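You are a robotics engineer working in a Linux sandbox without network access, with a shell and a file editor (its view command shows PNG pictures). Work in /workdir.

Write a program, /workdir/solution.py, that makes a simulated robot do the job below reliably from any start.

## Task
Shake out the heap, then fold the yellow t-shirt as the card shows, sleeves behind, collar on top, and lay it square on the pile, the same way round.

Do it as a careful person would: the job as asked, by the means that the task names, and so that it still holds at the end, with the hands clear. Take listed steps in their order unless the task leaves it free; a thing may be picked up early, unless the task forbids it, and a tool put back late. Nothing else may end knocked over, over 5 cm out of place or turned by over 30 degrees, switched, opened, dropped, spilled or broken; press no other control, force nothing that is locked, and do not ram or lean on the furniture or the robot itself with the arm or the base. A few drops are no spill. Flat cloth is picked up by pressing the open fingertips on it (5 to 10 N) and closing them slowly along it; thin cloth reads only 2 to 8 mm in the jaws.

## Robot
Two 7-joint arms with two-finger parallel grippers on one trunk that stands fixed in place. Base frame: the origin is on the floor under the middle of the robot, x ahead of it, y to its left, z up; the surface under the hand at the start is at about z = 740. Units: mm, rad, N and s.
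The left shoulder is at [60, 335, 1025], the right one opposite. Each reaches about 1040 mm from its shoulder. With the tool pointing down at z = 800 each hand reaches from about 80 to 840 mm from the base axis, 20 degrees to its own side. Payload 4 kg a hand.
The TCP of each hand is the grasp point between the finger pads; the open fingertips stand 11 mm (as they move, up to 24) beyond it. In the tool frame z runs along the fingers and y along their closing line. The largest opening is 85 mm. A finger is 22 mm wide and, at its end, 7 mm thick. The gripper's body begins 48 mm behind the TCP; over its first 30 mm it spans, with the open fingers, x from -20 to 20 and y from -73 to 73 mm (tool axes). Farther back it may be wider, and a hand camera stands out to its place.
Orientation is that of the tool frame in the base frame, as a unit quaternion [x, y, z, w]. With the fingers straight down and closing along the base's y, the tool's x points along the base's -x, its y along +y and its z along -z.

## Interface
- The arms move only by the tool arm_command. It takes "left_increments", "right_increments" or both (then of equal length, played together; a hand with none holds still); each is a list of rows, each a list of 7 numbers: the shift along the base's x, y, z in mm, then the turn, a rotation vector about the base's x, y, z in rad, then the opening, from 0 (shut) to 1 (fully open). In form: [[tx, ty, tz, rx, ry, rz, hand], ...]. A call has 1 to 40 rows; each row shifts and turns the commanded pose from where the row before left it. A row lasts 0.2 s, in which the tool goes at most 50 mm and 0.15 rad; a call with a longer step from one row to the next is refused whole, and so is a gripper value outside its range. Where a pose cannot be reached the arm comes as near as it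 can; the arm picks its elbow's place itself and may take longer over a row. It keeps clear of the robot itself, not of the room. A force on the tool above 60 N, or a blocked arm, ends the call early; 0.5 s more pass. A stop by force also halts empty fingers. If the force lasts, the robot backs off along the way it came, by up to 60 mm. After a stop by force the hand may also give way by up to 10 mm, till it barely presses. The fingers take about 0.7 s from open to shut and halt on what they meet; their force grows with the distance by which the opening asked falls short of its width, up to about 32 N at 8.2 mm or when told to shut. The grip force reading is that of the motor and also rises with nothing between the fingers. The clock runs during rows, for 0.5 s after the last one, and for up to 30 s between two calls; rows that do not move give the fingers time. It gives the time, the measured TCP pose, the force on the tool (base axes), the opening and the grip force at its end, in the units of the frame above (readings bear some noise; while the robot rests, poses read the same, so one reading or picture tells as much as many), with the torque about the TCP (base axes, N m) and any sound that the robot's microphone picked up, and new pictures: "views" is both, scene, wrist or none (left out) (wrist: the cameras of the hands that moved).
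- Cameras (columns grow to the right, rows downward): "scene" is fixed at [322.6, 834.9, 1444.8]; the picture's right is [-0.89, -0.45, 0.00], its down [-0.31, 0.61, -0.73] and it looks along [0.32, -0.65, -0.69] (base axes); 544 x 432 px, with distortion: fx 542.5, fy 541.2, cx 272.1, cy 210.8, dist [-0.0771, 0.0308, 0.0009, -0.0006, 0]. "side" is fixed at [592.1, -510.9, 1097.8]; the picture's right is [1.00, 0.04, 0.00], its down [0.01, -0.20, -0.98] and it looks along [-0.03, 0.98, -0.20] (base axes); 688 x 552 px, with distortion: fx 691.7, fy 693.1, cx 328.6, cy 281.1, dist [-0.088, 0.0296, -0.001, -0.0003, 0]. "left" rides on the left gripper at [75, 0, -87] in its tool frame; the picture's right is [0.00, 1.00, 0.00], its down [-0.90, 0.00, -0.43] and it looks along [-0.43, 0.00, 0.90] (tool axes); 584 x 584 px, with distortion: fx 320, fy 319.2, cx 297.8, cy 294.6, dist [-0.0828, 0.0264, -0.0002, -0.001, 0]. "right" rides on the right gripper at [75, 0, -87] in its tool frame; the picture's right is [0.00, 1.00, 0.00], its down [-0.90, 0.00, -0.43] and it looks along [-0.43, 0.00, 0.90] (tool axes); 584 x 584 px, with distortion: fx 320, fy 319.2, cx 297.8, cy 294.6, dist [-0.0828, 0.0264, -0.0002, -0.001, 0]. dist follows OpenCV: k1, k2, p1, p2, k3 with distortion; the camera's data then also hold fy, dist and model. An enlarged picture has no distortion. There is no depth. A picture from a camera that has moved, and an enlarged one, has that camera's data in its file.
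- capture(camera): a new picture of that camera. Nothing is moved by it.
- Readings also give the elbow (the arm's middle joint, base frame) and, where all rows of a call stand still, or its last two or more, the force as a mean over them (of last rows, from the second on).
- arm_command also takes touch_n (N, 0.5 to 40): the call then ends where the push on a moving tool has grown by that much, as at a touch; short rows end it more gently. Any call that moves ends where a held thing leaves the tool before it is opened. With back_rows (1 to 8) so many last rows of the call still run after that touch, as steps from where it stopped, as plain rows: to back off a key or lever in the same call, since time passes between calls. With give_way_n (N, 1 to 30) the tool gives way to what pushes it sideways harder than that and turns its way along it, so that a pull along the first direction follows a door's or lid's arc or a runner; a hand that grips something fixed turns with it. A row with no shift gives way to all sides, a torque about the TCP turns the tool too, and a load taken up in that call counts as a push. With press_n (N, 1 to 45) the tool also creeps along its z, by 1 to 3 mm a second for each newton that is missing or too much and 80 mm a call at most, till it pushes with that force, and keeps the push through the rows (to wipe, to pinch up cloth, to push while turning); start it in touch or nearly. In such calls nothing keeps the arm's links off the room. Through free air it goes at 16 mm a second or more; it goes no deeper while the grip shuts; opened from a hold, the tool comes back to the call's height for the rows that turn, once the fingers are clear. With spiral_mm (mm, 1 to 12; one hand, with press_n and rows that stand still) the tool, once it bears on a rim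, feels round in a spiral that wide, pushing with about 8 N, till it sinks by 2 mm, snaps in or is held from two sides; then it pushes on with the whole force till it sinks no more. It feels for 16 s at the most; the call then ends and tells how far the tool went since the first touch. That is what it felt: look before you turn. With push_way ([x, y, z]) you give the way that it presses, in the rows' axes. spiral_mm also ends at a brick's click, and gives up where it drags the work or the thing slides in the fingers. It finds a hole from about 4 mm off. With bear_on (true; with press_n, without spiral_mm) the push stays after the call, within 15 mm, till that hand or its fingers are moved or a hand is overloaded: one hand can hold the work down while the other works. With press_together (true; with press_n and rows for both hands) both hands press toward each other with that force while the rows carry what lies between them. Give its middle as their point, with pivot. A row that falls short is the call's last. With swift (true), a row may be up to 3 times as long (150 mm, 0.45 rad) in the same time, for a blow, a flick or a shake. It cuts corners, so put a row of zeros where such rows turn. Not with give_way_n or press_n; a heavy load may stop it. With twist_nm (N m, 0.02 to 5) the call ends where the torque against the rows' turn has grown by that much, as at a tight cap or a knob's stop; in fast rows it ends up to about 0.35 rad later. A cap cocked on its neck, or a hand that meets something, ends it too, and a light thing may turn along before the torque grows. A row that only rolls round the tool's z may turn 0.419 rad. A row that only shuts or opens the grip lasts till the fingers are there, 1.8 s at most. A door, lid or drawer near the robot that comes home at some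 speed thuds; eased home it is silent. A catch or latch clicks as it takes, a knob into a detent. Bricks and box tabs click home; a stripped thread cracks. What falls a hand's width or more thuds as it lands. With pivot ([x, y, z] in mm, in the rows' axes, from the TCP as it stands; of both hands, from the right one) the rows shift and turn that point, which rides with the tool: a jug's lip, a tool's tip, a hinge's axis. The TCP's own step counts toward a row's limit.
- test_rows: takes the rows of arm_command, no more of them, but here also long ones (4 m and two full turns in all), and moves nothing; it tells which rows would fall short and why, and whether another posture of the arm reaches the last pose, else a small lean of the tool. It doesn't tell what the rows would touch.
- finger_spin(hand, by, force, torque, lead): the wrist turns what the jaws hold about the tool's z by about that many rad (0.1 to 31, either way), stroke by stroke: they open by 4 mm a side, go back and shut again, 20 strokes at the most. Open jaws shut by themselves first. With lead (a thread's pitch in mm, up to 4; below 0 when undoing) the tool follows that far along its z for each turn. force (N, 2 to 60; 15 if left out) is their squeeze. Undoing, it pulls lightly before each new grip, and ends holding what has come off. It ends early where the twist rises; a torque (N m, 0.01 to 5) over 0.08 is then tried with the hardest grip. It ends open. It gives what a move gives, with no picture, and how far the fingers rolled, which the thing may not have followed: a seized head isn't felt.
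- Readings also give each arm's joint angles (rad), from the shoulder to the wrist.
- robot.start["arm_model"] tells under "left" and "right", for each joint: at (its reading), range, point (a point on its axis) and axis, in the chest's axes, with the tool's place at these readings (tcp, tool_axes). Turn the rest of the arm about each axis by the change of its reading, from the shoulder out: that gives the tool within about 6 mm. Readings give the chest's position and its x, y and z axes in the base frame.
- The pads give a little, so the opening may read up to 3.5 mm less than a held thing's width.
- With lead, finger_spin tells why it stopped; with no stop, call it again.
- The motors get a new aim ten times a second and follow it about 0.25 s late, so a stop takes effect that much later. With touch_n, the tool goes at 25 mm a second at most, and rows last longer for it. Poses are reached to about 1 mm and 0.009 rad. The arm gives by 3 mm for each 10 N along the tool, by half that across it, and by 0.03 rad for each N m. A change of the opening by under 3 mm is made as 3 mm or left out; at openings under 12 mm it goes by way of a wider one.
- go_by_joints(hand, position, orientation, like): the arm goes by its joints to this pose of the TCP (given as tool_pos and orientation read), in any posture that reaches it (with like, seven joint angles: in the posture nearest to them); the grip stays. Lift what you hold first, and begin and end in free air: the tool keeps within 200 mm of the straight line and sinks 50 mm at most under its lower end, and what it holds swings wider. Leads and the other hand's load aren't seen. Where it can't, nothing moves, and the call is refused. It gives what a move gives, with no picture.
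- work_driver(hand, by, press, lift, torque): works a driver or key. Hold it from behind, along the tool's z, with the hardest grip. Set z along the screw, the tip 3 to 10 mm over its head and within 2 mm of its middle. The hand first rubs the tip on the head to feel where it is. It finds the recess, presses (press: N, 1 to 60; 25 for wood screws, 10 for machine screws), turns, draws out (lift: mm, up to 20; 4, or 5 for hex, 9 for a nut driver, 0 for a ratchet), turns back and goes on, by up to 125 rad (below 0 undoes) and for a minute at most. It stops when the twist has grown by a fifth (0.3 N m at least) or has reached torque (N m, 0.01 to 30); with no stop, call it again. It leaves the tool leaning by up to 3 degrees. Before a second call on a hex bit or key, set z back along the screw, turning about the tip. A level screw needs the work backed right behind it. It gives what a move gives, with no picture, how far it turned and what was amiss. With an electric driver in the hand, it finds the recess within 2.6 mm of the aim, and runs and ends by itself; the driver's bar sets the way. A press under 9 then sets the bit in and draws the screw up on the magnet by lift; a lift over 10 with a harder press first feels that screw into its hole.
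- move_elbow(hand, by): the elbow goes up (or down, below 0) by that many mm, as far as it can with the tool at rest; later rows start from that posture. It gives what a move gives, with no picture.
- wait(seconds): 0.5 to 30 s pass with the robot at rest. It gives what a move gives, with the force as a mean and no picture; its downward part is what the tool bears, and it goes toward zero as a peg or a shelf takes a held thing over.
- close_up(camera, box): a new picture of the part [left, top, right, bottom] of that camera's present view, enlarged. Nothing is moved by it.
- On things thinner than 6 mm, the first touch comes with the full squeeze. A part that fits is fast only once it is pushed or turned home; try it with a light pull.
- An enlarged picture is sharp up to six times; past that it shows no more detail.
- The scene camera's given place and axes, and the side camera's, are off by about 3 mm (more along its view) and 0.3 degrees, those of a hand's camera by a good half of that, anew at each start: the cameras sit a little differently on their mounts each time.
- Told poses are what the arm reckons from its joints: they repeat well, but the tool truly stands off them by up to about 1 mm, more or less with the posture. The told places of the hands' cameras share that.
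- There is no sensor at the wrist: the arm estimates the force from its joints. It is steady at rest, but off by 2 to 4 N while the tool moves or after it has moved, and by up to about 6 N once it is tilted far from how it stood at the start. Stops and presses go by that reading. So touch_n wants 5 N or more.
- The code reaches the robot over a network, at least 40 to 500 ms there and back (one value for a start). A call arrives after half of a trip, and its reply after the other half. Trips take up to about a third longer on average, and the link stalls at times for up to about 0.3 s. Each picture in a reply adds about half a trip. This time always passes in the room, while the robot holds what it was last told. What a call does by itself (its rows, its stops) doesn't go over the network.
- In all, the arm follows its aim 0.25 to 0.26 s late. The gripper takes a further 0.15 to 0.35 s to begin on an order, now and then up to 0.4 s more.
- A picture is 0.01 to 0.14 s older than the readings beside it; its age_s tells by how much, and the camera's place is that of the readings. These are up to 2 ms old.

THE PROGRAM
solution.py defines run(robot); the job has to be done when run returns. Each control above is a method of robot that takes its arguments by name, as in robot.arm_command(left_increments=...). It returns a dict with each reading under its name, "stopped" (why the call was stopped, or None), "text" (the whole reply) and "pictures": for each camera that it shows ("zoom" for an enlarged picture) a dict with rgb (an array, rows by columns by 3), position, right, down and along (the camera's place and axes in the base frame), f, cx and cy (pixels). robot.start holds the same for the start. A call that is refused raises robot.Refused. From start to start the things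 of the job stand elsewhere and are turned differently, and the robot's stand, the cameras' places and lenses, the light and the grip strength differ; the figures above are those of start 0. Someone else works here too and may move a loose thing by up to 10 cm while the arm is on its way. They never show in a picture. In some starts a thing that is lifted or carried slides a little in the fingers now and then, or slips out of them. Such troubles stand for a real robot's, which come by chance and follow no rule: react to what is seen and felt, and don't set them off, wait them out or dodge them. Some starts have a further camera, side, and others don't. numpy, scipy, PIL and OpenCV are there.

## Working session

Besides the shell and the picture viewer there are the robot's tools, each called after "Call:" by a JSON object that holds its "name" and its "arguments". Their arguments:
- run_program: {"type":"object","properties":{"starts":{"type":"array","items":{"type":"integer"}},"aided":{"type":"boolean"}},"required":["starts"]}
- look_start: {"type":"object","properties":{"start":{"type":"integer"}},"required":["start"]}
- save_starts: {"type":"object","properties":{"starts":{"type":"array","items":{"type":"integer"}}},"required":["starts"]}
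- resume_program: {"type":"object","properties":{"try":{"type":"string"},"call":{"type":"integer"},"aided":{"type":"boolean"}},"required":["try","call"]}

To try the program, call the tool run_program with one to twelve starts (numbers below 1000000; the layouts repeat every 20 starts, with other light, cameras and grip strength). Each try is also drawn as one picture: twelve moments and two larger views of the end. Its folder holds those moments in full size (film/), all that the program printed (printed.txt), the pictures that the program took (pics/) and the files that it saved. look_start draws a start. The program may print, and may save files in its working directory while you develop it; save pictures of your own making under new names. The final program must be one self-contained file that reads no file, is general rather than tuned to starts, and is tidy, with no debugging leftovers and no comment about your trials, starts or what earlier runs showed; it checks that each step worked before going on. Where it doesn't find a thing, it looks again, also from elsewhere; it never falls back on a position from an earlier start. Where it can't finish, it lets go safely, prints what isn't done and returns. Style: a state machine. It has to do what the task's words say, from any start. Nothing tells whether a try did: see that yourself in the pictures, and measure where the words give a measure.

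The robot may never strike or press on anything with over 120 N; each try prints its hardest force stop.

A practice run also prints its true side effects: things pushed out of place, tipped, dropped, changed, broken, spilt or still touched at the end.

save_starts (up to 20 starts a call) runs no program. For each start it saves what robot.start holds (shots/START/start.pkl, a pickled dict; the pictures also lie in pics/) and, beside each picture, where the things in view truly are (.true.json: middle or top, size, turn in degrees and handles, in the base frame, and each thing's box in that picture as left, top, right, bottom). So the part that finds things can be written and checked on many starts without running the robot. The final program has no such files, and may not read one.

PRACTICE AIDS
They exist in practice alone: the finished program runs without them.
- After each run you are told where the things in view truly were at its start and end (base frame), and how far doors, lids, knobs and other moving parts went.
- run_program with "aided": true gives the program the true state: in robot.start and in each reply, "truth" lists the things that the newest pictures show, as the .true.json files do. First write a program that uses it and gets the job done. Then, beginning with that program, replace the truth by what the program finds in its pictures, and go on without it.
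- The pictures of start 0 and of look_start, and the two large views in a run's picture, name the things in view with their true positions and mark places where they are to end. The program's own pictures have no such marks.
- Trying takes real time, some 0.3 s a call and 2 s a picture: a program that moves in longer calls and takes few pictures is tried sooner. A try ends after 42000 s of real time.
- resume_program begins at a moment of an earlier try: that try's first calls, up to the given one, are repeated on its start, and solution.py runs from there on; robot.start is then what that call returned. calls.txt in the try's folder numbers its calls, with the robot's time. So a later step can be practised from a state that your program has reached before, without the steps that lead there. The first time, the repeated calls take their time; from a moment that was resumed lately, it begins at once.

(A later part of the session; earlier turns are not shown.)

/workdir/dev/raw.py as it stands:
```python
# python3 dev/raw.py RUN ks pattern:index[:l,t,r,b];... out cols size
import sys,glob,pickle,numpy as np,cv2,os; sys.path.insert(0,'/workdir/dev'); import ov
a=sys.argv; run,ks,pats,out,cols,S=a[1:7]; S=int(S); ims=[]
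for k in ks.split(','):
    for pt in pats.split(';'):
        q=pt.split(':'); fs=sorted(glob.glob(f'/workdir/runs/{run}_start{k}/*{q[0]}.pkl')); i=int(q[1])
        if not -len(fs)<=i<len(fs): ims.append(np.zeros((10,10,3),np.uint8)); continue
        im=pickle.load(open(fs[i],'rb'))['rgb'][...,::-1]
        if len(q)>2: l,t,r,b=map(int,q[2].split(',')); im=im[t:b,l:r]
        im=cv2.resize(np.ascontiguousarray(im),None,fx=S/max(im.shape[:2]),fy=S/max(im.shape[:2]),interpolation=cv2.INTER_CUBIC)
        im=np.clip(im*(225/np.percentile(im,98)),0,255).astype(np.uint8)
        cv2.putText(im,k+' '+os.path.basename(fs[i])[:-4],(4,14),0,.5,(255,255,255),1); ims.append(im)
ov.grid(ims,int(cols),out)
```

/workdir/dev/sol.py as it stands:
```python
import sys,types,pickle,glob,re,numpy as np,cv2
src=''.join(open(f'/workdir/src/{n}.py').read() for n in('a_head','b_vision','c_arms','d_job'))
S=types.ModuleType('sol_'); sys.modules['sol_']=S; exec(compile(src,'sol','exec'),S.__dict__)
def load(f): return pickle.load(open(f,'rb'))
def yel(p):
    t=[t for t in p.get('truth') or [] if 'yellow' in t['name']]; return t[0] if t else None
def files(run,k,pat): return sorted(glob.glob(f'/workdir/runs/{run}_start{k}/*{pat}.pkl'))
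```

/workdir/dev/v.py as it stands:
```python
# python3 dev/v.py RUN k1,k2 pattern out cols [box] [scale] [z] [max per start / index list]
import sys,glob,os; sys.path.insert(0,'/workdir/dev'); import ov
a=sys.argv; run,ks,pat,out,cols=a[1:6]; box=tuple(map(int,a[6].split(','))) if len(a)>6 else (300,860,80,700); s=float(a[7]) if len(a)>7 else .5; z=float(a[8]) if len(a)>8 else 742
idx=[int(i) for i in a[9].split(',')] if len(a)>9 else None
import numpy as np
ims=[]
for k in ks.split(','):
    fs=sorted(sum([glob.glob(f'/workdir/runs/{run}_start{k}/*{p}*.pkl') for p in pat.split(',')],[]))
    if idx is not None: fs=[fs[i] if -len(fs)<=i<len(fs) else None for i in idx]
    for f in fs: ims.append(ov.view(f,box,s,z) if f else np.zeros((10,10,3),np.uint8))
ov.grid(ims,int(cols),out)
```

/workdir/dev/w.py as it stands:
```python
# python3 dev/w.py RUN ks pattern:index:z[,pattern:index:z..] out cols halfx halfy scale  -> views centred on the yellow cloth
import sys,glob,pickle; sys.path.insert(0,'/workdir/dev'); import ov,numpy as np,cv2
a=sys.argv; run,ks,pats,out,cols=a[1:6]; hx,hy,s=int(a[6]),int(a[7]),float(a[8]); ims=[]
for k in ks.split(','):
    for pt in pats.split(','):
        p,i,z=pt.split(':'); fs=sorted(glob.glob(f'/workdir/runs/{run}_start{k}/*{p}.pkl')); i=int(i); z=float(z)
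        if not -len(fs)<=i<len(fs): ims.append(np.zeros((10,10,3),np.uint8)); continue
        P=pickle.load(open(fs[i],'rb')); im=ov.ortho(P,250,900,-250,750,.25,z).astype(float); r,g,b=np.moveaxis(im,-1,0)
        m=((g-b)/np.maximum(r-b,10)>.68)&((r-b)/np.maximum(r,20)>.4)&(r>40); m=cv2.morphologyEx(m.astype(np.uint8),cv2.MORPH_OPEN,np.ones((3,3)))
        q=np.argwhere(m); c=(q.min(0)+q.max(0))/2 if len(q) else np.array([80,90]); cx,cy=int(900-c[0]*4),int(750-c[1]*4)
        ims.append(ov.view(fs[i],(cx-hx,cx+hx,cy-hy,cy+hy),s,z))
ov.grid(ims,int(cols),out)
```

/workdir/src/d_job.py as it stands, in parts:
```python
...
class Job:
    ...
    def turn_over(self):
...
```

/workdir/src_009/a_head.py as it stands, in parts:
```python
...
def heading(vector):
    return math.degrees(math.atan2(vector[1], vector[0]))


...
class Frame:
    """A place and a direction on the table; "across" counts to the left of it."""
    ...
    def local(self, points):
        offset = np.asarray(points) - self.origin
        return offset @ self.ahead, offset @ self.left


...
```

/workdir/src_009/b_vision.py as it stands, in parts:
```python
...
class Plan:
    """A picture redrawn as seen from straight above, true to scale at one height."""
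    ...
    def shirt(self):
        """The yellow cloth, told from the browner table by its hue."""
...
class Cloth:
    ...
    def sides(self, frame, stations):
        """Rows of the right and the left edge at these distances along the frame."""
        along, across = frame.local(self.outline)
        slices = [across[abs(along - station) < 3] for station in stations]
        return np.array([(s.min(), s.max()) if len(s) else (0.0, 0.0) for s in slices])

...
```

View /workdir/out/a.png

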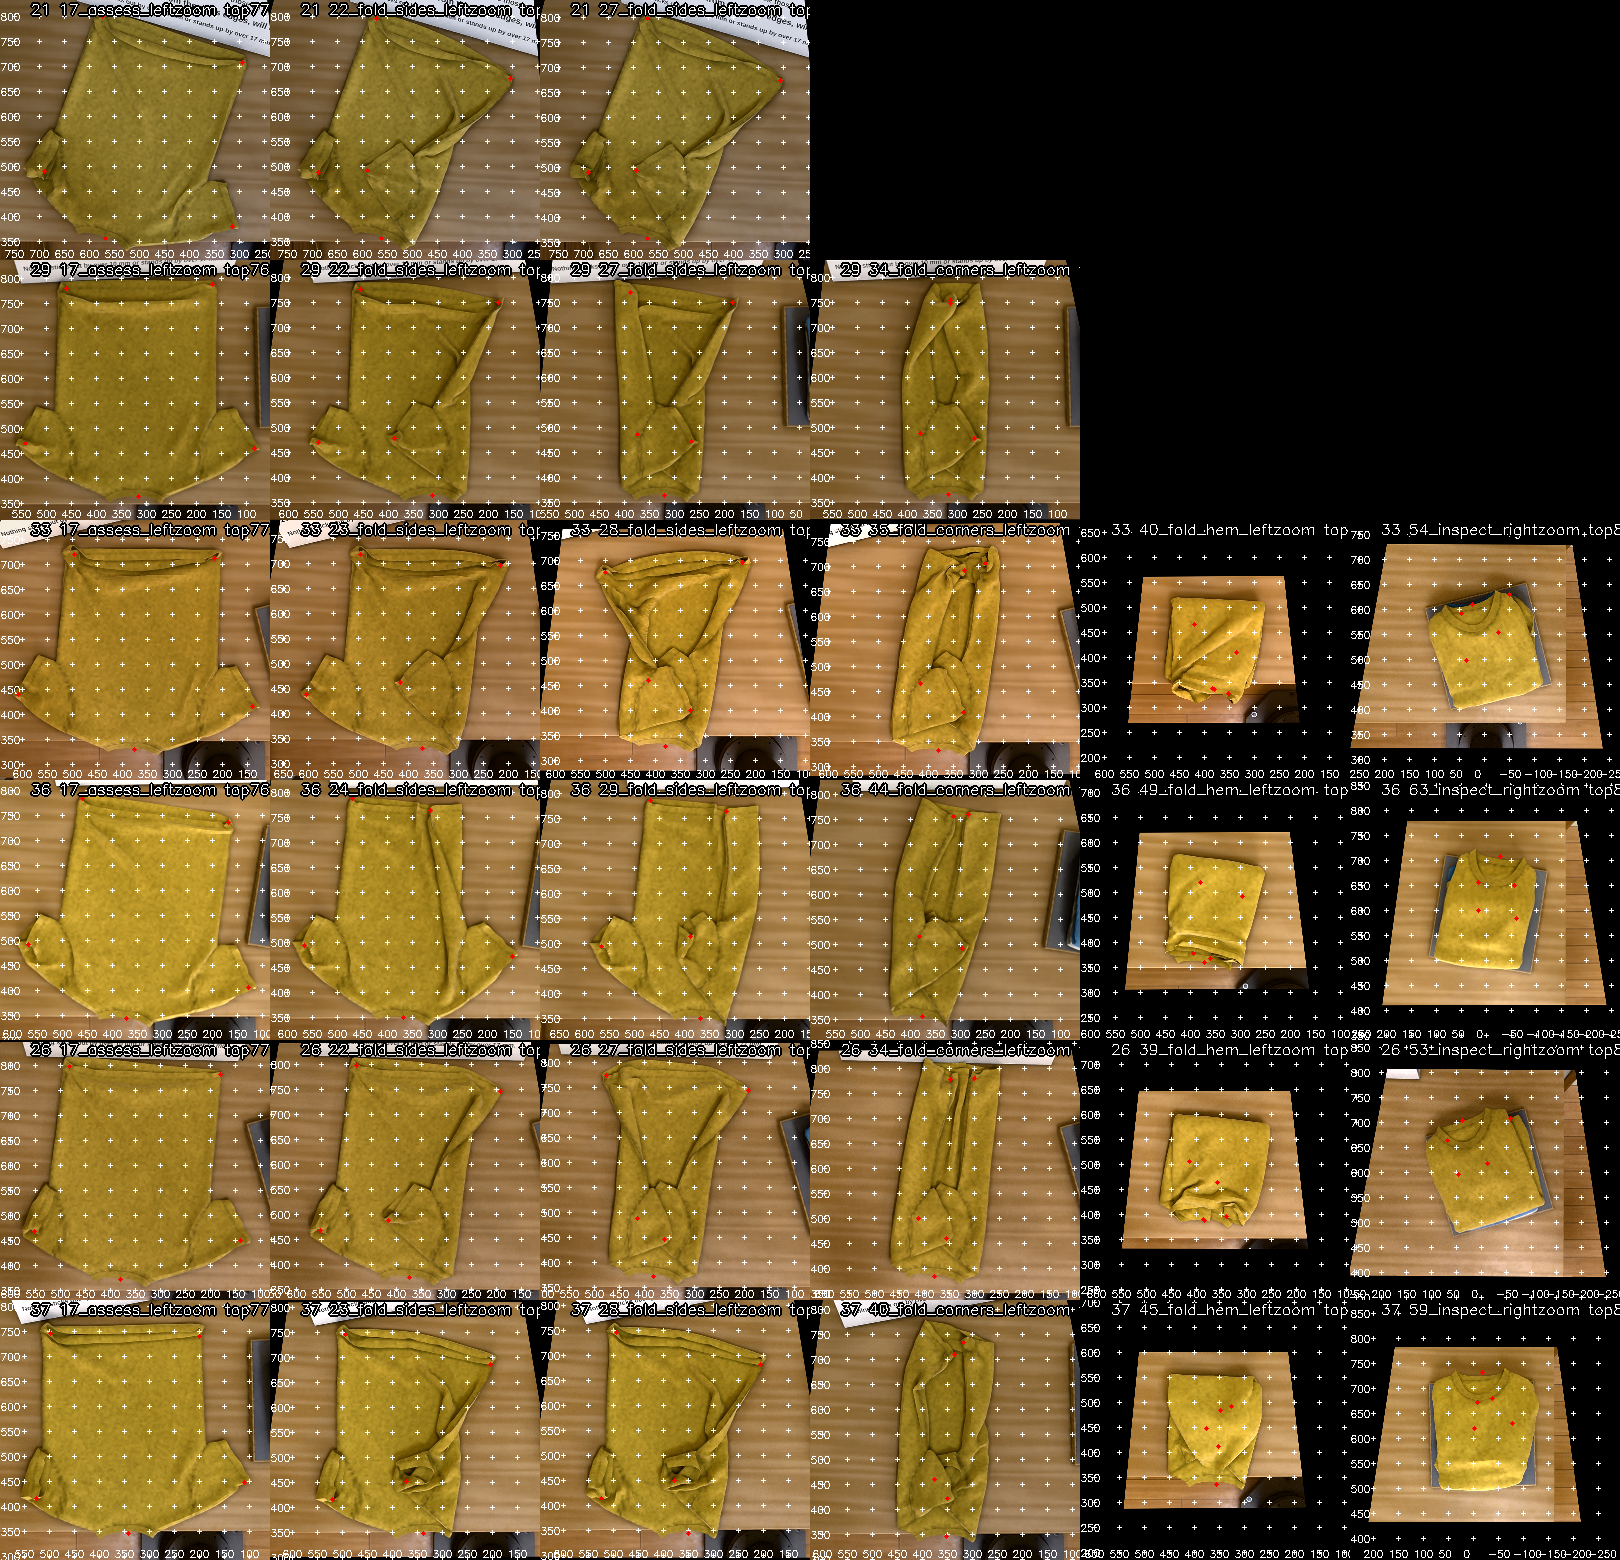

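View /workdir/out/b.png

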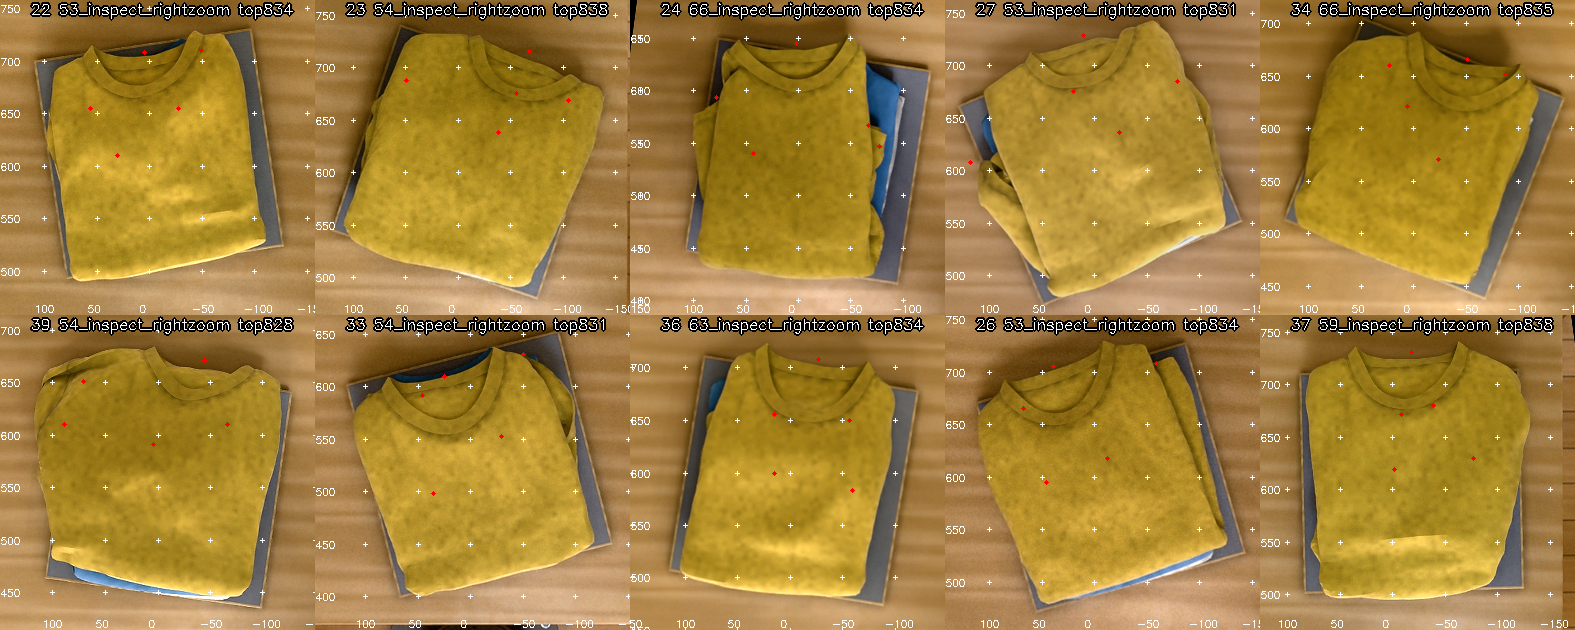

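```bash
cd /workdir && python3 dev/raw.py 011 22,23,24,27,34,39,33,36,26,37 "turn_over_side:0;turn_over_scene:0" out/a.png 4 400; python3 dev/w.py 011 22,23,24,27,34,39,33,36,26,37 "fold_hem_leftzoom:0:756" out/b.png 5 150 150 1.05
```

```text
(no output)
```

View /workdir/out/a.png

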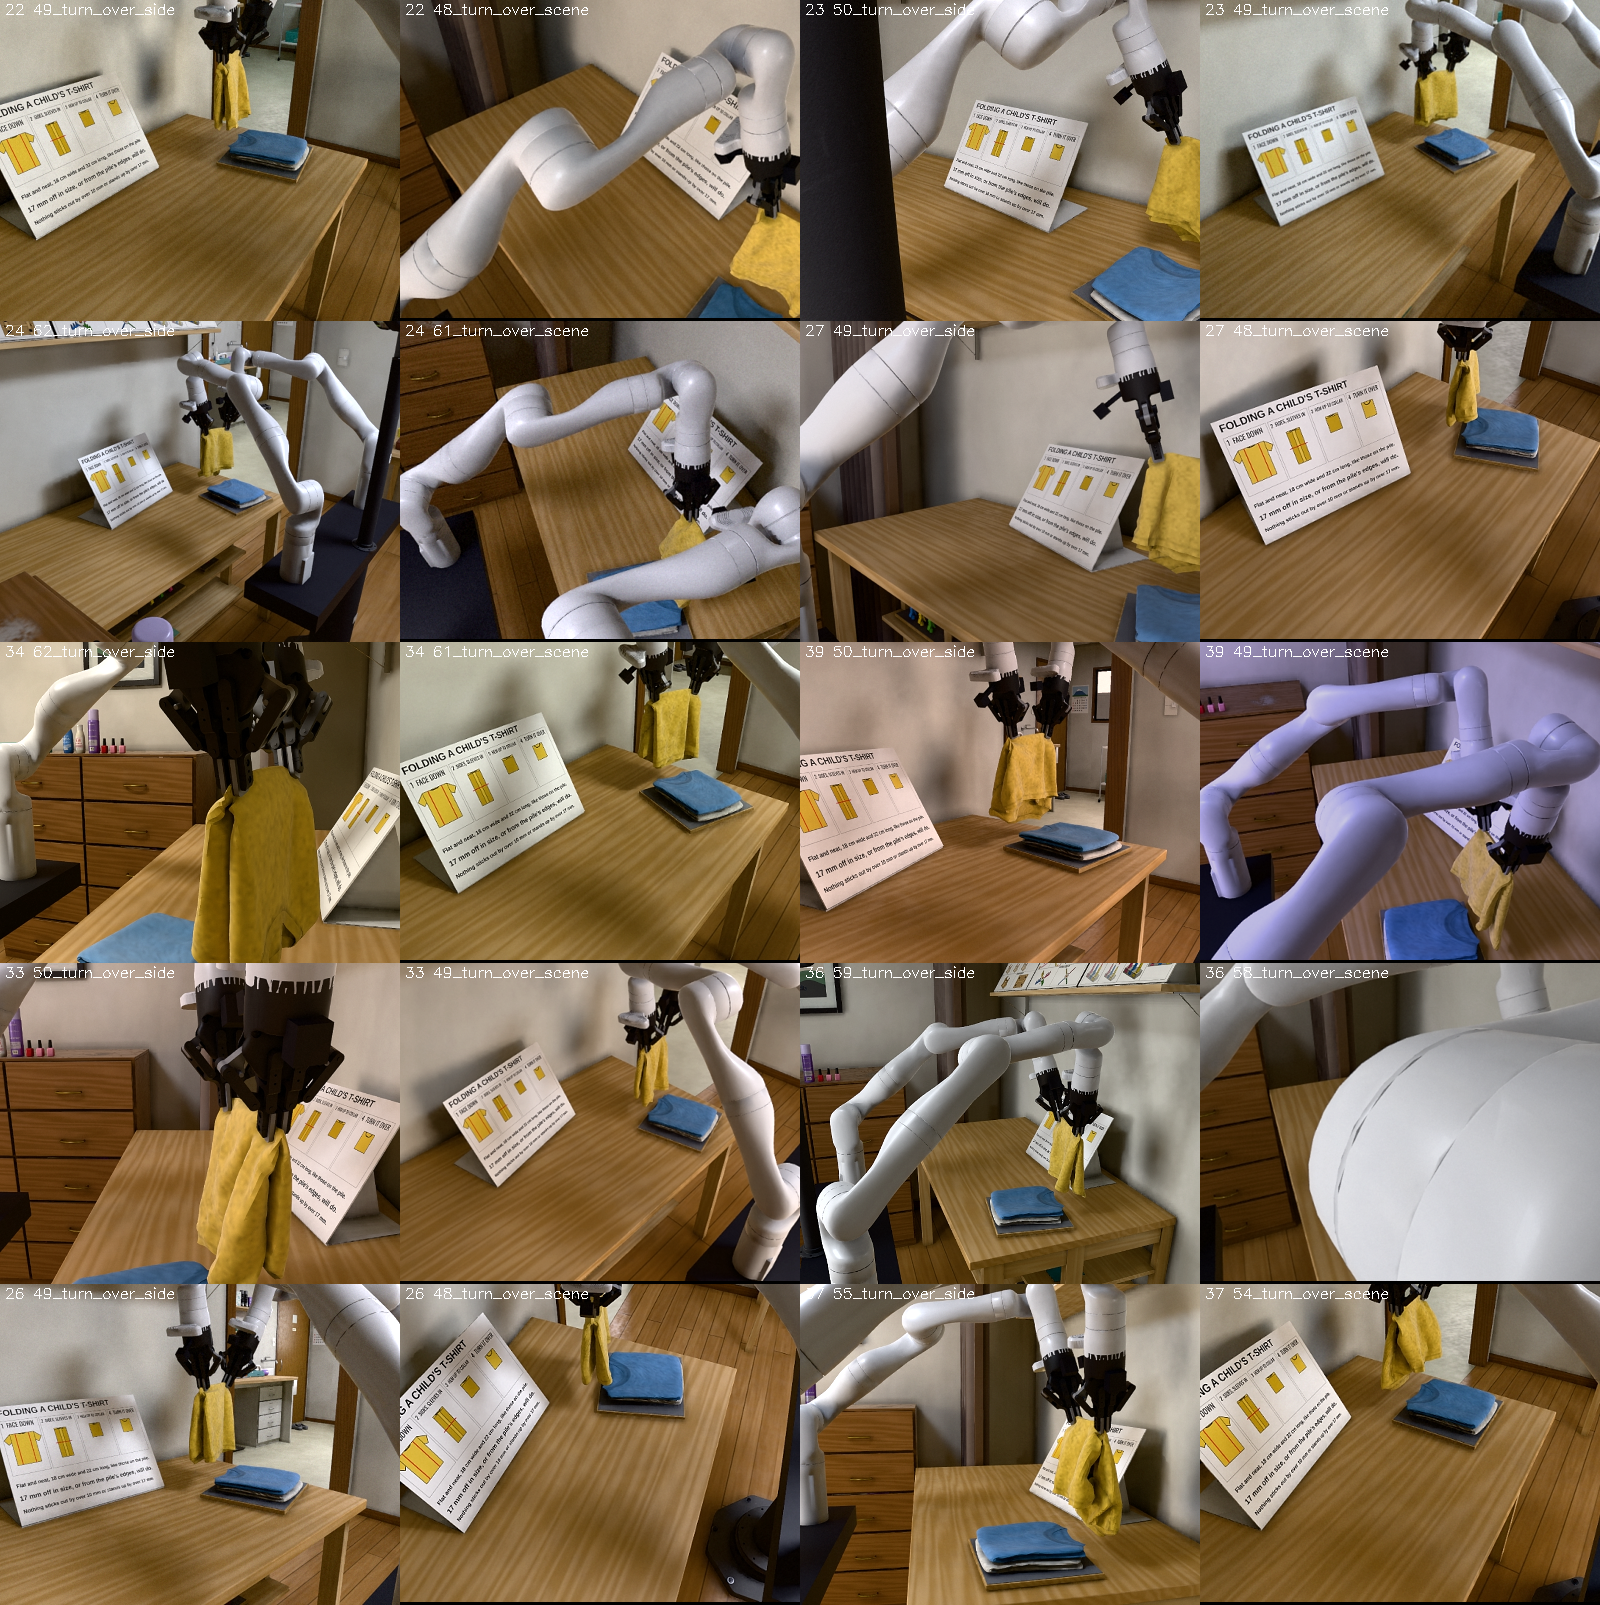

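View /workdir/out/b.png

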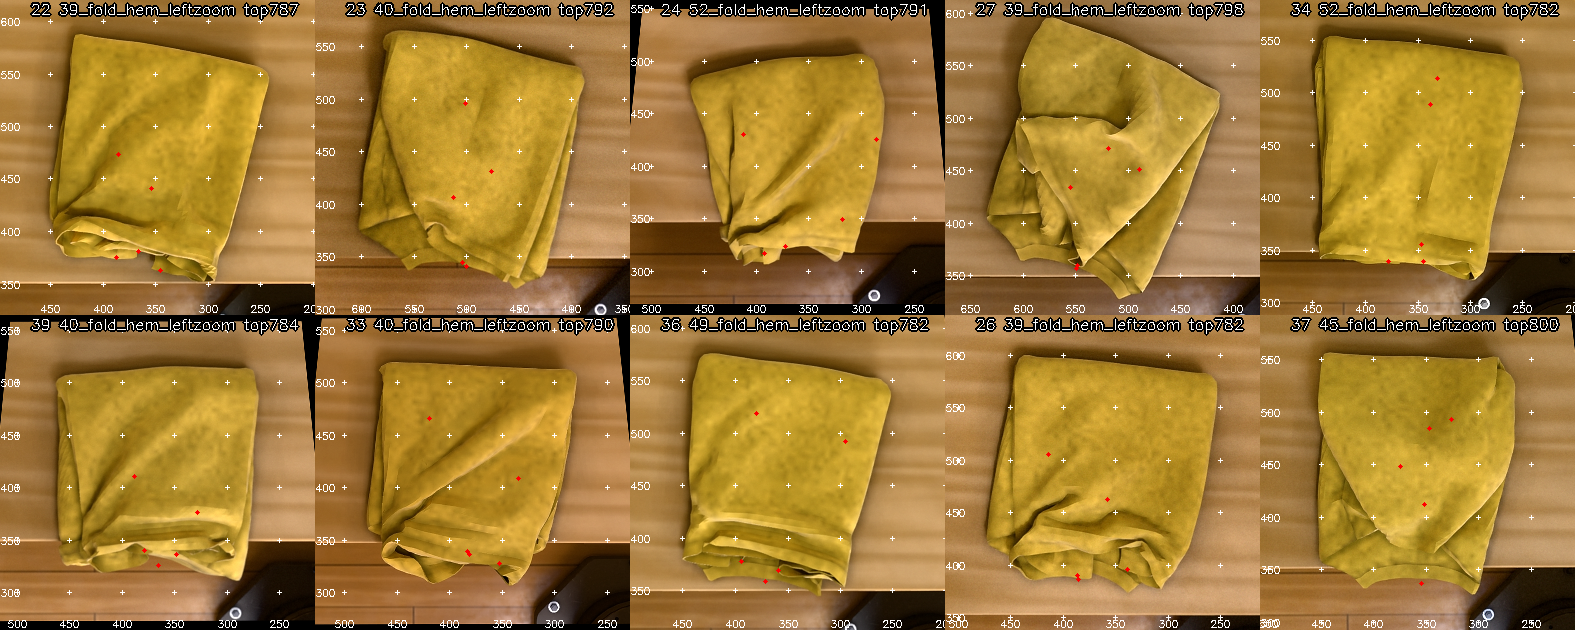

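```bash
cd /workdir/dev && cat > t_strip.py <<'E'
import sys
from sol import *
run=sys.argv[1]
for k in sys.argv[2].split(','):
    L=open(f'/workdir/runs/{run}_start{k}/log.txt').read().split('\n')
    st=[l for l in L if l.startswith('     strip top')]
    if not st: continue
    m=re.search(r'\(\[(\d+), (\d+)\], (-?[\d.]+)\) (.*)',st[0]); top=S.Frame(np.array([float(m[1]),float(m[2])]),float(m[3])); E=np.array(eval(m[4]))
    f=files(run,k,'fold_corners_leftzoom')[-1]; y=yel(load(f)); loc=lambda p,F:tuple(np.round(F.local(np.array(p[:2]))).astype(int).tolist())
    print(k,'strip w',(E[1]-E[0]).tolist(),'mid',((E[1]+E[0])//2)[[0,4,7,9]].tolist(),'neck',loc(y['neck'],top),'hem',*[loc(p,top) for p in y['own_corners'][:2]],'tips',*[loc(p,top) for p in y['own_corners'][2:]])
    fs=files(run,k,'inspect_rightzoom')
    if not fs: continue
    c=S.Plan(load(files(run,k,'fold_hem_leftzoom')[0]),756).shirt(); P=c.sides(top,[40.,80,120,160,200])
    p=load(fs[0]); b=[t for t in p['truth'] if 'blue' in t['name']][0]; F=S.Frame(np.array(b['centre'][:2]),b['yaw']+90); c=S.Plan(p,816).shirt(); y=yel(p)
    Q=c.sides(F,[80.,40,0,-40,-85]).round().astype(int)
    print('    packet',np.ptp(P,axis=1).round().astype(int).tolist(),'final R',Q[:,0].tolist(),'L',Q[:,1].tolist(),'w',np.ptp(Q,axis=1).tolist(),'neck',loc(y['neck'],F),'hem',*[loc(p,F) for p in y['own_corners'][:2]],'tips',*[loc(p,F) for p in y['own_corners'][2:]])
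E
python3 t_strip.py 011 22,23,24,27,34,39,29,33,36,26,37; cd ..; grep -hE "^\[fold_hem|^     targets|! off|>" runs/011_start29/log.txt | sed -n 8,22p | cut -c1-180; echo; grep -hE "^\[fold_si|^     targets|! off|>" runs/011_start21/log.txt | sed -n 3,22p | cut -c1-150; grep -hE "^\[fold_hem.pinch" runs/011_start{22,24,34,39,33,36,26}/log.txt | sed -n 'n;p' | cut -c1-150
```

```text
22 strip w [169, 178, 179, 179, 182, 185, 187, 188, 185, 176] mid [-2, 0, -3, -7] neck (26, -8) hem (412, 23) (418, -42) tips (88, -9) (118, 28)
    packet [160, 177, 180, 183, 189] final R [-94, -97, -94, -92, -93] L [85, 97, 95, 96, 97] w [179, 194, 189, 188, 190] neck (95, -8) hem (52, 52) (88, -61) tips (37, -31) (3, 35)
23 strip w [187, 194, 193, 193, 186, 183, 176, 167, 156, 143] mid [-2, 0, -5, -10] neck (15, -23) hem (416, -5) (415, -31) tips (76, 4) (115, -23)
    packet [184, 189, 190, 189, 188] final R [-112, -114, -110, -105, -96] L [89, 93, 97, 92, 92] w [201, 207, 207, 197, 188] neck (114, -30) hem (54, 74) (81, -79) tips (72, -29) (31, -24)
24 strip w [38, 123, 142, 171, 161, 164, 160, 162, 155, 142] mid [-31, 5, -15, -23] neck (40, 8) hem (432, 11) (419, -29) tips (153, 43) (154, -85)
    packet [119, 143, 161, 174, 179] final R [-49, -67, -70, -74, -82] L [90, 100, 106, 96, 92] w [139, 167, 176, 170, 174] neck (108, 21) hem (48, 91) (39, -57) tips (-1, 49) (21, -69)
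27 strip w [173, 178, 181, 179, 179, 178, 172, 168, 162, 152] mid [-1, 0, -10, -21] neck (20, -16) hem (430, -1) (422, -41) tips (90, 20) (131, -37)
    packet [167, 175, 177, 185, 192] final R [-115, -114, -120, -111, -96] L [75, 106, 112, 101, 88] w [190, 220, 232, 212, 184] neck (117, -39) hem (50, 108) (40, -103) tips (72, -9) (18, -33)
34 strip w [140, 156, 168, 176, 186, 187, 188, 185, 181, 174] mid [-3, 0, 1, 7] neck (30, -20) hem (428, 19) (442, -5) tips (194, -22) (169, -22)
    packet [161, 166, 178, 192, 197] final R [-87, -91, -87, -87, -88] L [100, 112, 108, 102, 100] w [187, 203, 195, 189, 188] neck (100, -9) hem (69, 58) (99, -48) tips (2, -16) (38, 29)
39 strip w [174, 183, 185, 181, 178, 171, 164, 159, 150, 141] mid [1, 0, -4, -7] neck (41, -1) hem (407, 15) (413, -22) tips (126, 19) (93, -40)
    packet [169, 182, 186, 185, 191] final R [-104, -105, -99, -96, -94] L [126, 128, 120, 106, 96] w [230, 233, 219, 202, 190] neck (123, -24) hem (46, 100) (65, -53) tips (38, 14) (89, 87)
29 strip w [157, 165, 168, 171, 174, 176, 166, 153, 138, 119] mid [-1, 0, -9, -15] neck (13, -9) hem (395, -8) (400, -9) tips (135, 49) (124, -59)
33 strip w [161, 179, 185, 185, 185, 186, 183, 177, 170, 156] mid [0, 0, -2, 0] neck (37, -14) hem (398, -10) (420, -48) tips (162, 42) (119, -51)
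    packet [145, 177, 182, 184, 188] final R [-87, -107, -101, -94, -93] L [96, 103, 100, 96, 92] w [183, 210, 201, 190, 185] neck (88, 5) hem (76, 30) (89, -73) tips (-17, 45) (19, -32)
36 strip w [128, 144, 154, 165, 177, 187, 190, 187, 180, 172] mid [1, 0, -2, -5] neck (12, -6) hem (418, 5) (427, -24) tips (170, 29) (160, -60)
    packet [157, 158, 174, 181, 187] final R [-89, -92, -88, -85, -84] L [76, 89, 89, 91, 94] w [165, 181, 177, 176, 178] neck (117, -10) hem (59, 24) (63, -48) tips (4, 17) (-3, -59)
26 strip w [179, 186, 187, 184, 182, 179, 177, 174, 170, 163] mid [-2, 0, -1, -4] neck (21, -4) hem (415, 15) (425, -32) tips (131, 44) (98, -17)
    packet [173, 196, 200, 197, 195] final R [-101, -105, -102, -100, -97] L [102, 105, 102, 98, 92] w [203, 210, 204, 198, 189] neck (118, 14) hem (88, 53) (92, -81) tips (15, 53) (20, -9)
37 strip w [162, 172, 180, 180, 179, 176, 175, 179, 176, 161] mid [2, 0, 1, -7] neck (18, -19) hem (382, -7) (408, -24) tips (131, 13) (95, -14)
    packet [159, 170, 178, 187, 187] final R [-111, -116, -106, -98, -83] L [95, 93, 90, 91, 88] w [206, 209, 196, 189, 171] neck (122, -7) hem (10, 13) (19, -63) tips (70, -26) (63, 5)
     targets {'left': [762, 363, 743, 90, 0, -16], 'right': [772, 251, 743, 72, 17, 51]}
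[fold_hem.pinch] #77 t=158 real=3763 l:[761, 363, 749] F[-1, -1, 0] w36.5 g0 r:[773, 246, 751] F[0, 1, 0] w36.5 g0
[fold_hem.pinch] #78 t=162 real=3982 l:[761, 363, 746] F[-4, 0, 8] w2.8 g40 r:[773, 248, 749] F[-4, 1, 7] w0.0 g32
     targets {'left': [387, 379, 740, -17, 0, 0], 'right': [776, 260, 740, 7, 60, 7]}

     targets {'left': [385, 313, 740, -20, 0, 0]}
[fold_sides.fold_sleeve.pinch] #41 t=93 real=2223 l:[384, 314, 745] F[1, 0, 1] w31.7 g0
[fold_sides.fold_sleeve.pinch] #42 t=96 real=2295 l:[386, 315, 745] F[2, 1, 8] w2.0 g24
[fold_sides.fold_sleeve] #43 t=100 real=2405 l:[482, 587, 778] F[2, 0, 1] w2.0 g25
[fold_sides.fold_sleeve.let_go] #46 t=103 real=2479 l:[482, 588, 878] F[1, 0, 2] w32.0 g0
[fold_sides.look] #47 t=107 real=2491 l:[490, 390, 1198] F[1, -1, 0] w85.1 g0 r:[412, -124, 1053] F[-1, 0, 1] w85.1 g0
     targets {'left': [495, 719, 740, -20, 0, 0]}
[fold_sides.fold_sleeve.pinch] #51 t=112 real=2531 l:[492, 718, 748] F[3, 0, 2] w31.7 g0
[fold_sides.fold_sleeve.pinch] #52 t=115 real=2621 l:[492, 719, 747] F[1, -2, 7] w0.0 g20
[fold_sides.fold_sleeve.let_go] #55 t=119 real=2763 l:[492, 718, 842] F[1, 0, -1] w32.0 g0
[fold_sides.fold_sleeve.look] #56 t=122 real=2777 l:[492, 388, 1195] F[1, 0, 0] w85.1 g0 r:[412, -124, 1053] F[1, 0, 0] w85.1 g0
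     targets {'left': [498, 720, 740, -20, 0, 0]}
[fold_sides.fold_sleeve.pinch] #60 t=128 real=2824 l:[498, 720, 747] F[1, 0, 5] w32.0 g0
[fold_sides.fold_sleeve.pinch] #61 t=130 real=2945 l:[499, 719, 747] F[1, -2, 6] w0.0 g20
[fold_sides.fold_sleeve.let_go] #64 t=134 real=3078 l:[497, 718, 843] F[2, -1, 0] w32.0 g0
[fold_sides.fold_sleeve.look] #65 t=137 real=3092 l:[491, 389, 1196] F[0, 0, 1] w85.1 g0 r:[412, -124, 1053] F[1, -1, 1] w85.1 g0
     targets {'left': [501, 722, 740, -20, 0, 0]}
[fold_sides.fold_sleeve.pinch] #69 t=142 real=3137 l:[500, 722, 747] F[1, 0, 4] w32.7 g1
[fold_sides.fold_sleeve.pinch] #70 t=145 real=3248 l:[501, 722, 747] F[2, -2, 7] w0.0 g20
[fold_sides.fold_sleeve.let_go] #73 t=148 real=3365 l:[500, 721, 844] F[0, 0, -1] w32.0 g0
[fold_hem.pinch] #78 t=142 real=3541 l:[785, 344, 747] F[2, 1, 7] w2.9 g35 r:[763, 226, 753] F[0, -1, 7] w2.9 g35
[fold_hem.pinch] #104 t=213 real=5191 l:[714, 392, 747] F[-1, -2, 7] w2.8 g44 r:[706, 278, 751] F[-1, -1, 6] w1.6 g44
[fold_hem.pinch] #103 t=182 real=4121 l:[762, 385, 746] F[-1, -2, 6] w3.1 g26 r:[759, 271, 753] F[2, 1, 8] w3.1 g26
[fold_hem.pinch] #80 t=145 real=3484 l:[703, 409, 748] F[0, 0, 6] w2.3 g20 r:[699, 296, 752] F[0, 3, 6] w2.3 g21
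[fold_hem.pinch] #80 t=159 real=4125 l:[721, 389, 749] F[0, 2, 6] w3.1 g24 r:[727, 270, 752] F[-2, -1, 7] w2.4 g24
[fold_hem.pinch] #96 t=186 real=4106 l:[774, 357, 746] F[-2, 0, 8] w4.4 g6 r:[753, 243, 753] F[2, 5, 7] w2.9 g36
[fold_hem.pinch] #78 t=143 real=3272 l:[801, 380, 748] F[-1, 1, 8] w2.3 g25 r:[791, 269, 753] F[-1, 3, 7] w1.9 g25
```

```bash
cd /workdir/dev && cat > t_hang.py <<'E'
import sys
from sol import *
for run,ks in (('011',[22,23,24,34,39,33,36,26]),('009',[14,0,9,16])):
  for k in ks:
    L=open(f'/workdir/runs/{run}_start{k}/log.txt').read().split('\n')
    T=[l for l in L if l.startswith('[turn_over.pinch]') or l.startswith('[turn_over] ') and ' l:' in l]
    H=[[np.array(eval(x),float) for x in re.findall(r'[lr]:(\[.*?\])',l)] for l in T]
    def fr(h): return S.Frame((h[0][:2]+h[1][:2])/2,S.heading(h[0]-h[1])-90),(h[0][2]+h[1][2])/2
    def show(y,h):
        F,z=fr(h); return ' '.join('(%4.0f %4.0f %4.0f)'%(*F.local(np.array(p[:2])),p[2]-z) for p in y['own_corners']+[y['neck']])
    print(run,k)
    print('  table',show(yel(load(files(run,k,'fold_hem_leftzoom')[0])),H[1]))
    for f in files(run,k,'turn_over_scene')[:1]+files(run,k,'turn_over_side')[:1]:
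        y=yel(load(f))
        if y: print('  hang ',show(y,H[2])); break
    print('  pile ',show(yel(load(files(run,k,'inspect_rightzoom')[0])),H[3]))
E
python3 t_hang.py
```

```text
011 22
  table (-194   20  -11) (-198  -24   -6) (-123   -2    3) ( -97   35    9) (-184   -0  -10)
  hang  ( -10   46 -190) (  -5  -45 -200) (   3  -14 -141) (   1   34 -106) (  37    3 -194)
  pile  ( 144   49  -16) ( 179  -64  -16) ( 129  -33  -14) (  95   33    6) ( 187  -11  -20)
011 23
  table ( -49   12   -3) (-199  -14   -9) (-140    6   -2) (-108  -25    2) (-201  -19  -12)
  hang  (   3   65 -169) ( -15  -73 -199) (  -3  -27 -176) ( -12  -26 -133) (  13  -23 -212)
  pile  ( 148   75  -11) ( 174  -78  -12) ( 166  -29   -7) ( 125  -23   -4) ( 208  -30  -15)
011 24
  table (-170   44    4) (-149  -34    0) ( -56   48   -0) ( -78  -77   -4) (-166   23  -42)
  hang  ( -23   70 -182) ( -19  -57 -175) (  -4   46  -85) (  -5  -72 -112) (  17   26 -206)
  pile  ( 139   88   -8) ( 130  -59    2) (  90   47    2) ( 111  -72   11) ( 199   18  -12)
011 34
  table (-200   14  -15) (-197  -19  -22) ( -21  -17    3) ( -47  -12    9) (-180  -15  -10)
  hang  ( -19   48 -196) ( -12  -47 -200) ( -16  -20  -90) (  -2   23 -132) (   7   -5 -198)
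  pile  ( 161   58    1) ( 192  -48   -2) (  94  -17   -4) ( 130   28    4) ( 192   -9  -14)
011 39
  table (-163   19   12) (-168  -12    2) ( -92   25   -2) (-129  -33   -2) (-177    7  -57)
  hang  ( -35  129 -175) ( -10  -49 -174) (   1   15 -137) ( -18   72 -218) (  21  -22 -237)
  pile  ( 135  100  -55) ( 152  -54   -7) ( 126   13   -3) ( 178   86  -53) ( 211  -26  -46)
011 33
  table (-171    5   -4) (-178  -23  -28) ( -43   47   -6) ( -97  -39   -4) (-168    7  -14)
  hang  (  -1   23 -186) ( -20  -68 -210) (  14   46  -70) (   7  -38 -116) (  25    2 -188)
  pile  ( 167   30   -4) ( 179  -73  -10) (  74   45   -3) ( 109  -32    3) ( 179    5  -13)
011 36
  table (-184   19   -8) (-187  -17    8) ( -42   29    0) ( -55  -59   -3) (-199   -6   -9)
  hang  (  -5   17 -172) ( -12  -39 -194) (   3   19  -86) (   3  -63  -82) (  25   -9 -215)
  pile  ( 151   21   -6) ( 154  -51  -10) (  96   14    4) (  88  -62   10) ( 208  -14  -16)
011 26
  table (-199   16   -8) (-185  -29   -6) ( -84   57    4) (-121   -3    0) (-196   17  -10)
  hang  ( -12   62 -198) (   2  -60 -198) (   4   57 -106) (  -8   -3 -132) (  22   18 -208)
  pile  ( 177   55  -12) ( 181  -79   -6) ( 104   55    4) ( 109   -7   -8) ( 207   16  -18)
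009 14
  table (-170   -0   -6) (-168  -43   -4) (-148  -32   -3) (-115  -30    3) (-203   -4  -11)
  hang  (  15   67 -184) ( -19  -72 -178) (  -3  -46 -172) (  -5  -14 -144) (  24   -1 -218)
  pile  ( 161   73  -14) ( 115  -90   -6) ( 151  -53  -16) ( 137  -15  -12) ( 206   -5  -24)
009 0
  table (-167   20   -3) (-175  -40   -6) (-124   -9    4) ( -87  -29   11) (-182   10  -28)
  hang  ( -13   35 -152) ( -24  -49 -152) ( -14   -6 -114) ( -30  -16  -82) (   2   14 -190)
  pile  ( 113   40  -22) (  99  -60  -22) (  86  -17  -24) (  46   -9  -10) ( 170    9  -28)
009 9
  table (-148   20   10) (-146  -33    0) ( -90   21   -4) ( -76  -18    6) (-195   -2   -8)
  hang  ( -14   44 -148) ( -19  -49 -152) (   8   19  -90) (  -5  -14  -68) (   4   -3 -200)
  pile  ( 132   71  -22) ( 121  -87  -18) (  83   16   -0) (  54  -10  -10) ( 183  -12  -22)
009 16
  table (-190   49    2) (-194  -76  -10) ( -75  -14    0) ( -93  -47    0) (-192  -10  -10)
  hang  (   5   56 -177) ( -29  -85 -189) (  -2   -9  -89) (  -7  -38 -109) (  10    1 -205)
  pile  ( 166   59  -12) ( 160 -109  -40) (  86   -6   -5) ( 103  -35  -11) ( 198   -1  -21)
```

```bash
cd /workdir && python3 dev/v.py 011 21,39,29,33,36,26,37,22 assess_leftzoom out/a.png 4 640,830,130,620 .82 744 2; python3 dev/v.py 011 21 fold_sides_leftzoom out/b.png 3 420,620,600,800 1.6 744 0,1,2; python3 dev/v.py 011 29 fold_corners_leftzoom,assess_leftzoom out/c.png 2 640,840,210,410 1.6 746 3,4; python3 -c "
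import cv2,numpy as np
a,b,c=[cv2.imread(f'/workdir/out/{n}.png') for n in 'abc']; d=np.hstack([b,c]); w=max(a.shape[1],d.shape[1]); P=lambda i:np.pad(i,((0,0),(0,w-i.shape[1]),(0,0)))
cv2.imwrite('/workdir/out/a.png',np.vstack([P(a),P(d)]))"; for r in 009_start{14,0,9,16,3,7,4} 011_start{22,23,24,27,34,39,33,36,26,37}; do echo $r $(grep -E "^\[turn_over(.pinch)?\] " runs/$r/log.txt | tail -3 | grep -oE " w[0-9.]+"| tr '\n' ' ') '|' $(grep -E "^\[spread(.pinch)?\] " runs/$r/log.txt | sed -n '2p;5p' | grep -oE " w[0-9.]+"| tr '\n' ' '); done
```

```text
009_start14 w6.0 w4.8 w5.6 w4.8 w5.6 w4.4 | w3.2 w4.0
009_start0 w8.4 w8.7 w8.0 w8.4 w8.0 w8.4 | w4.4 w3.2
009_start9 w8.0 w8.8 w7.5 w8.5 w7.5 w8.5 | w2.5 w2.5
009_start16 w6.1 w5.5 w6.1 w5.2 w5.5 w5.2 | w2.9 w2.9
009_start3 w6.4 w6.0 w6.0 w5.5 w6.0 w5.5 | w3.2 w2.8
009_start7 w6.0 w6.0 w5.6 w5.6 w5.6 w5.6 | w3.2 w3.2
009_start4 w7.5 w7.5 w6.8 w7.2 w6.8 w7.2 | w4.0 w3.5
011_start22 w6.0 w6.5 w5.2 w6.0 w5.2 w5.5 | w3.1 w3.6
011_start23 w6.0 w4.8 w4.8 w4.3 w4.8 w4.3 | w3.2 w4.8
011_start24 w5.6 w5.2 w5.6 w4.8 w5.2 w4.8 | w2.8 w3.6
011_start27 w6.0 w4.3 w5.3 w4.1 w5.3 w4.1 | w3.6 w3.6
011_start34 w5.1 w5.4 w4.8 w4.8 w4.8 w5.1 | w3.1 w3.7
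011_start39 w2.1 w6.0 w1.6 w6.0 w1.6 w6.0 | w2.8 w2.8
011_start33 w7.2 w6.0 w6.5 w6.0 w6.5 w5.5 | w2.9 w3.6
011_start36 w5.9 w5.5 w5.3 w5.5 w4.8 w5.3 | w2.4 w2.4
011_start26 w5.7 w5.7 w5.3 w5.3 w4.9 w4.9 | w2.3 w1.5
011_start37 w5.6 w3.6 w5.2 w3.6 w5.2 w3.2 | w2.4 w2.4
```

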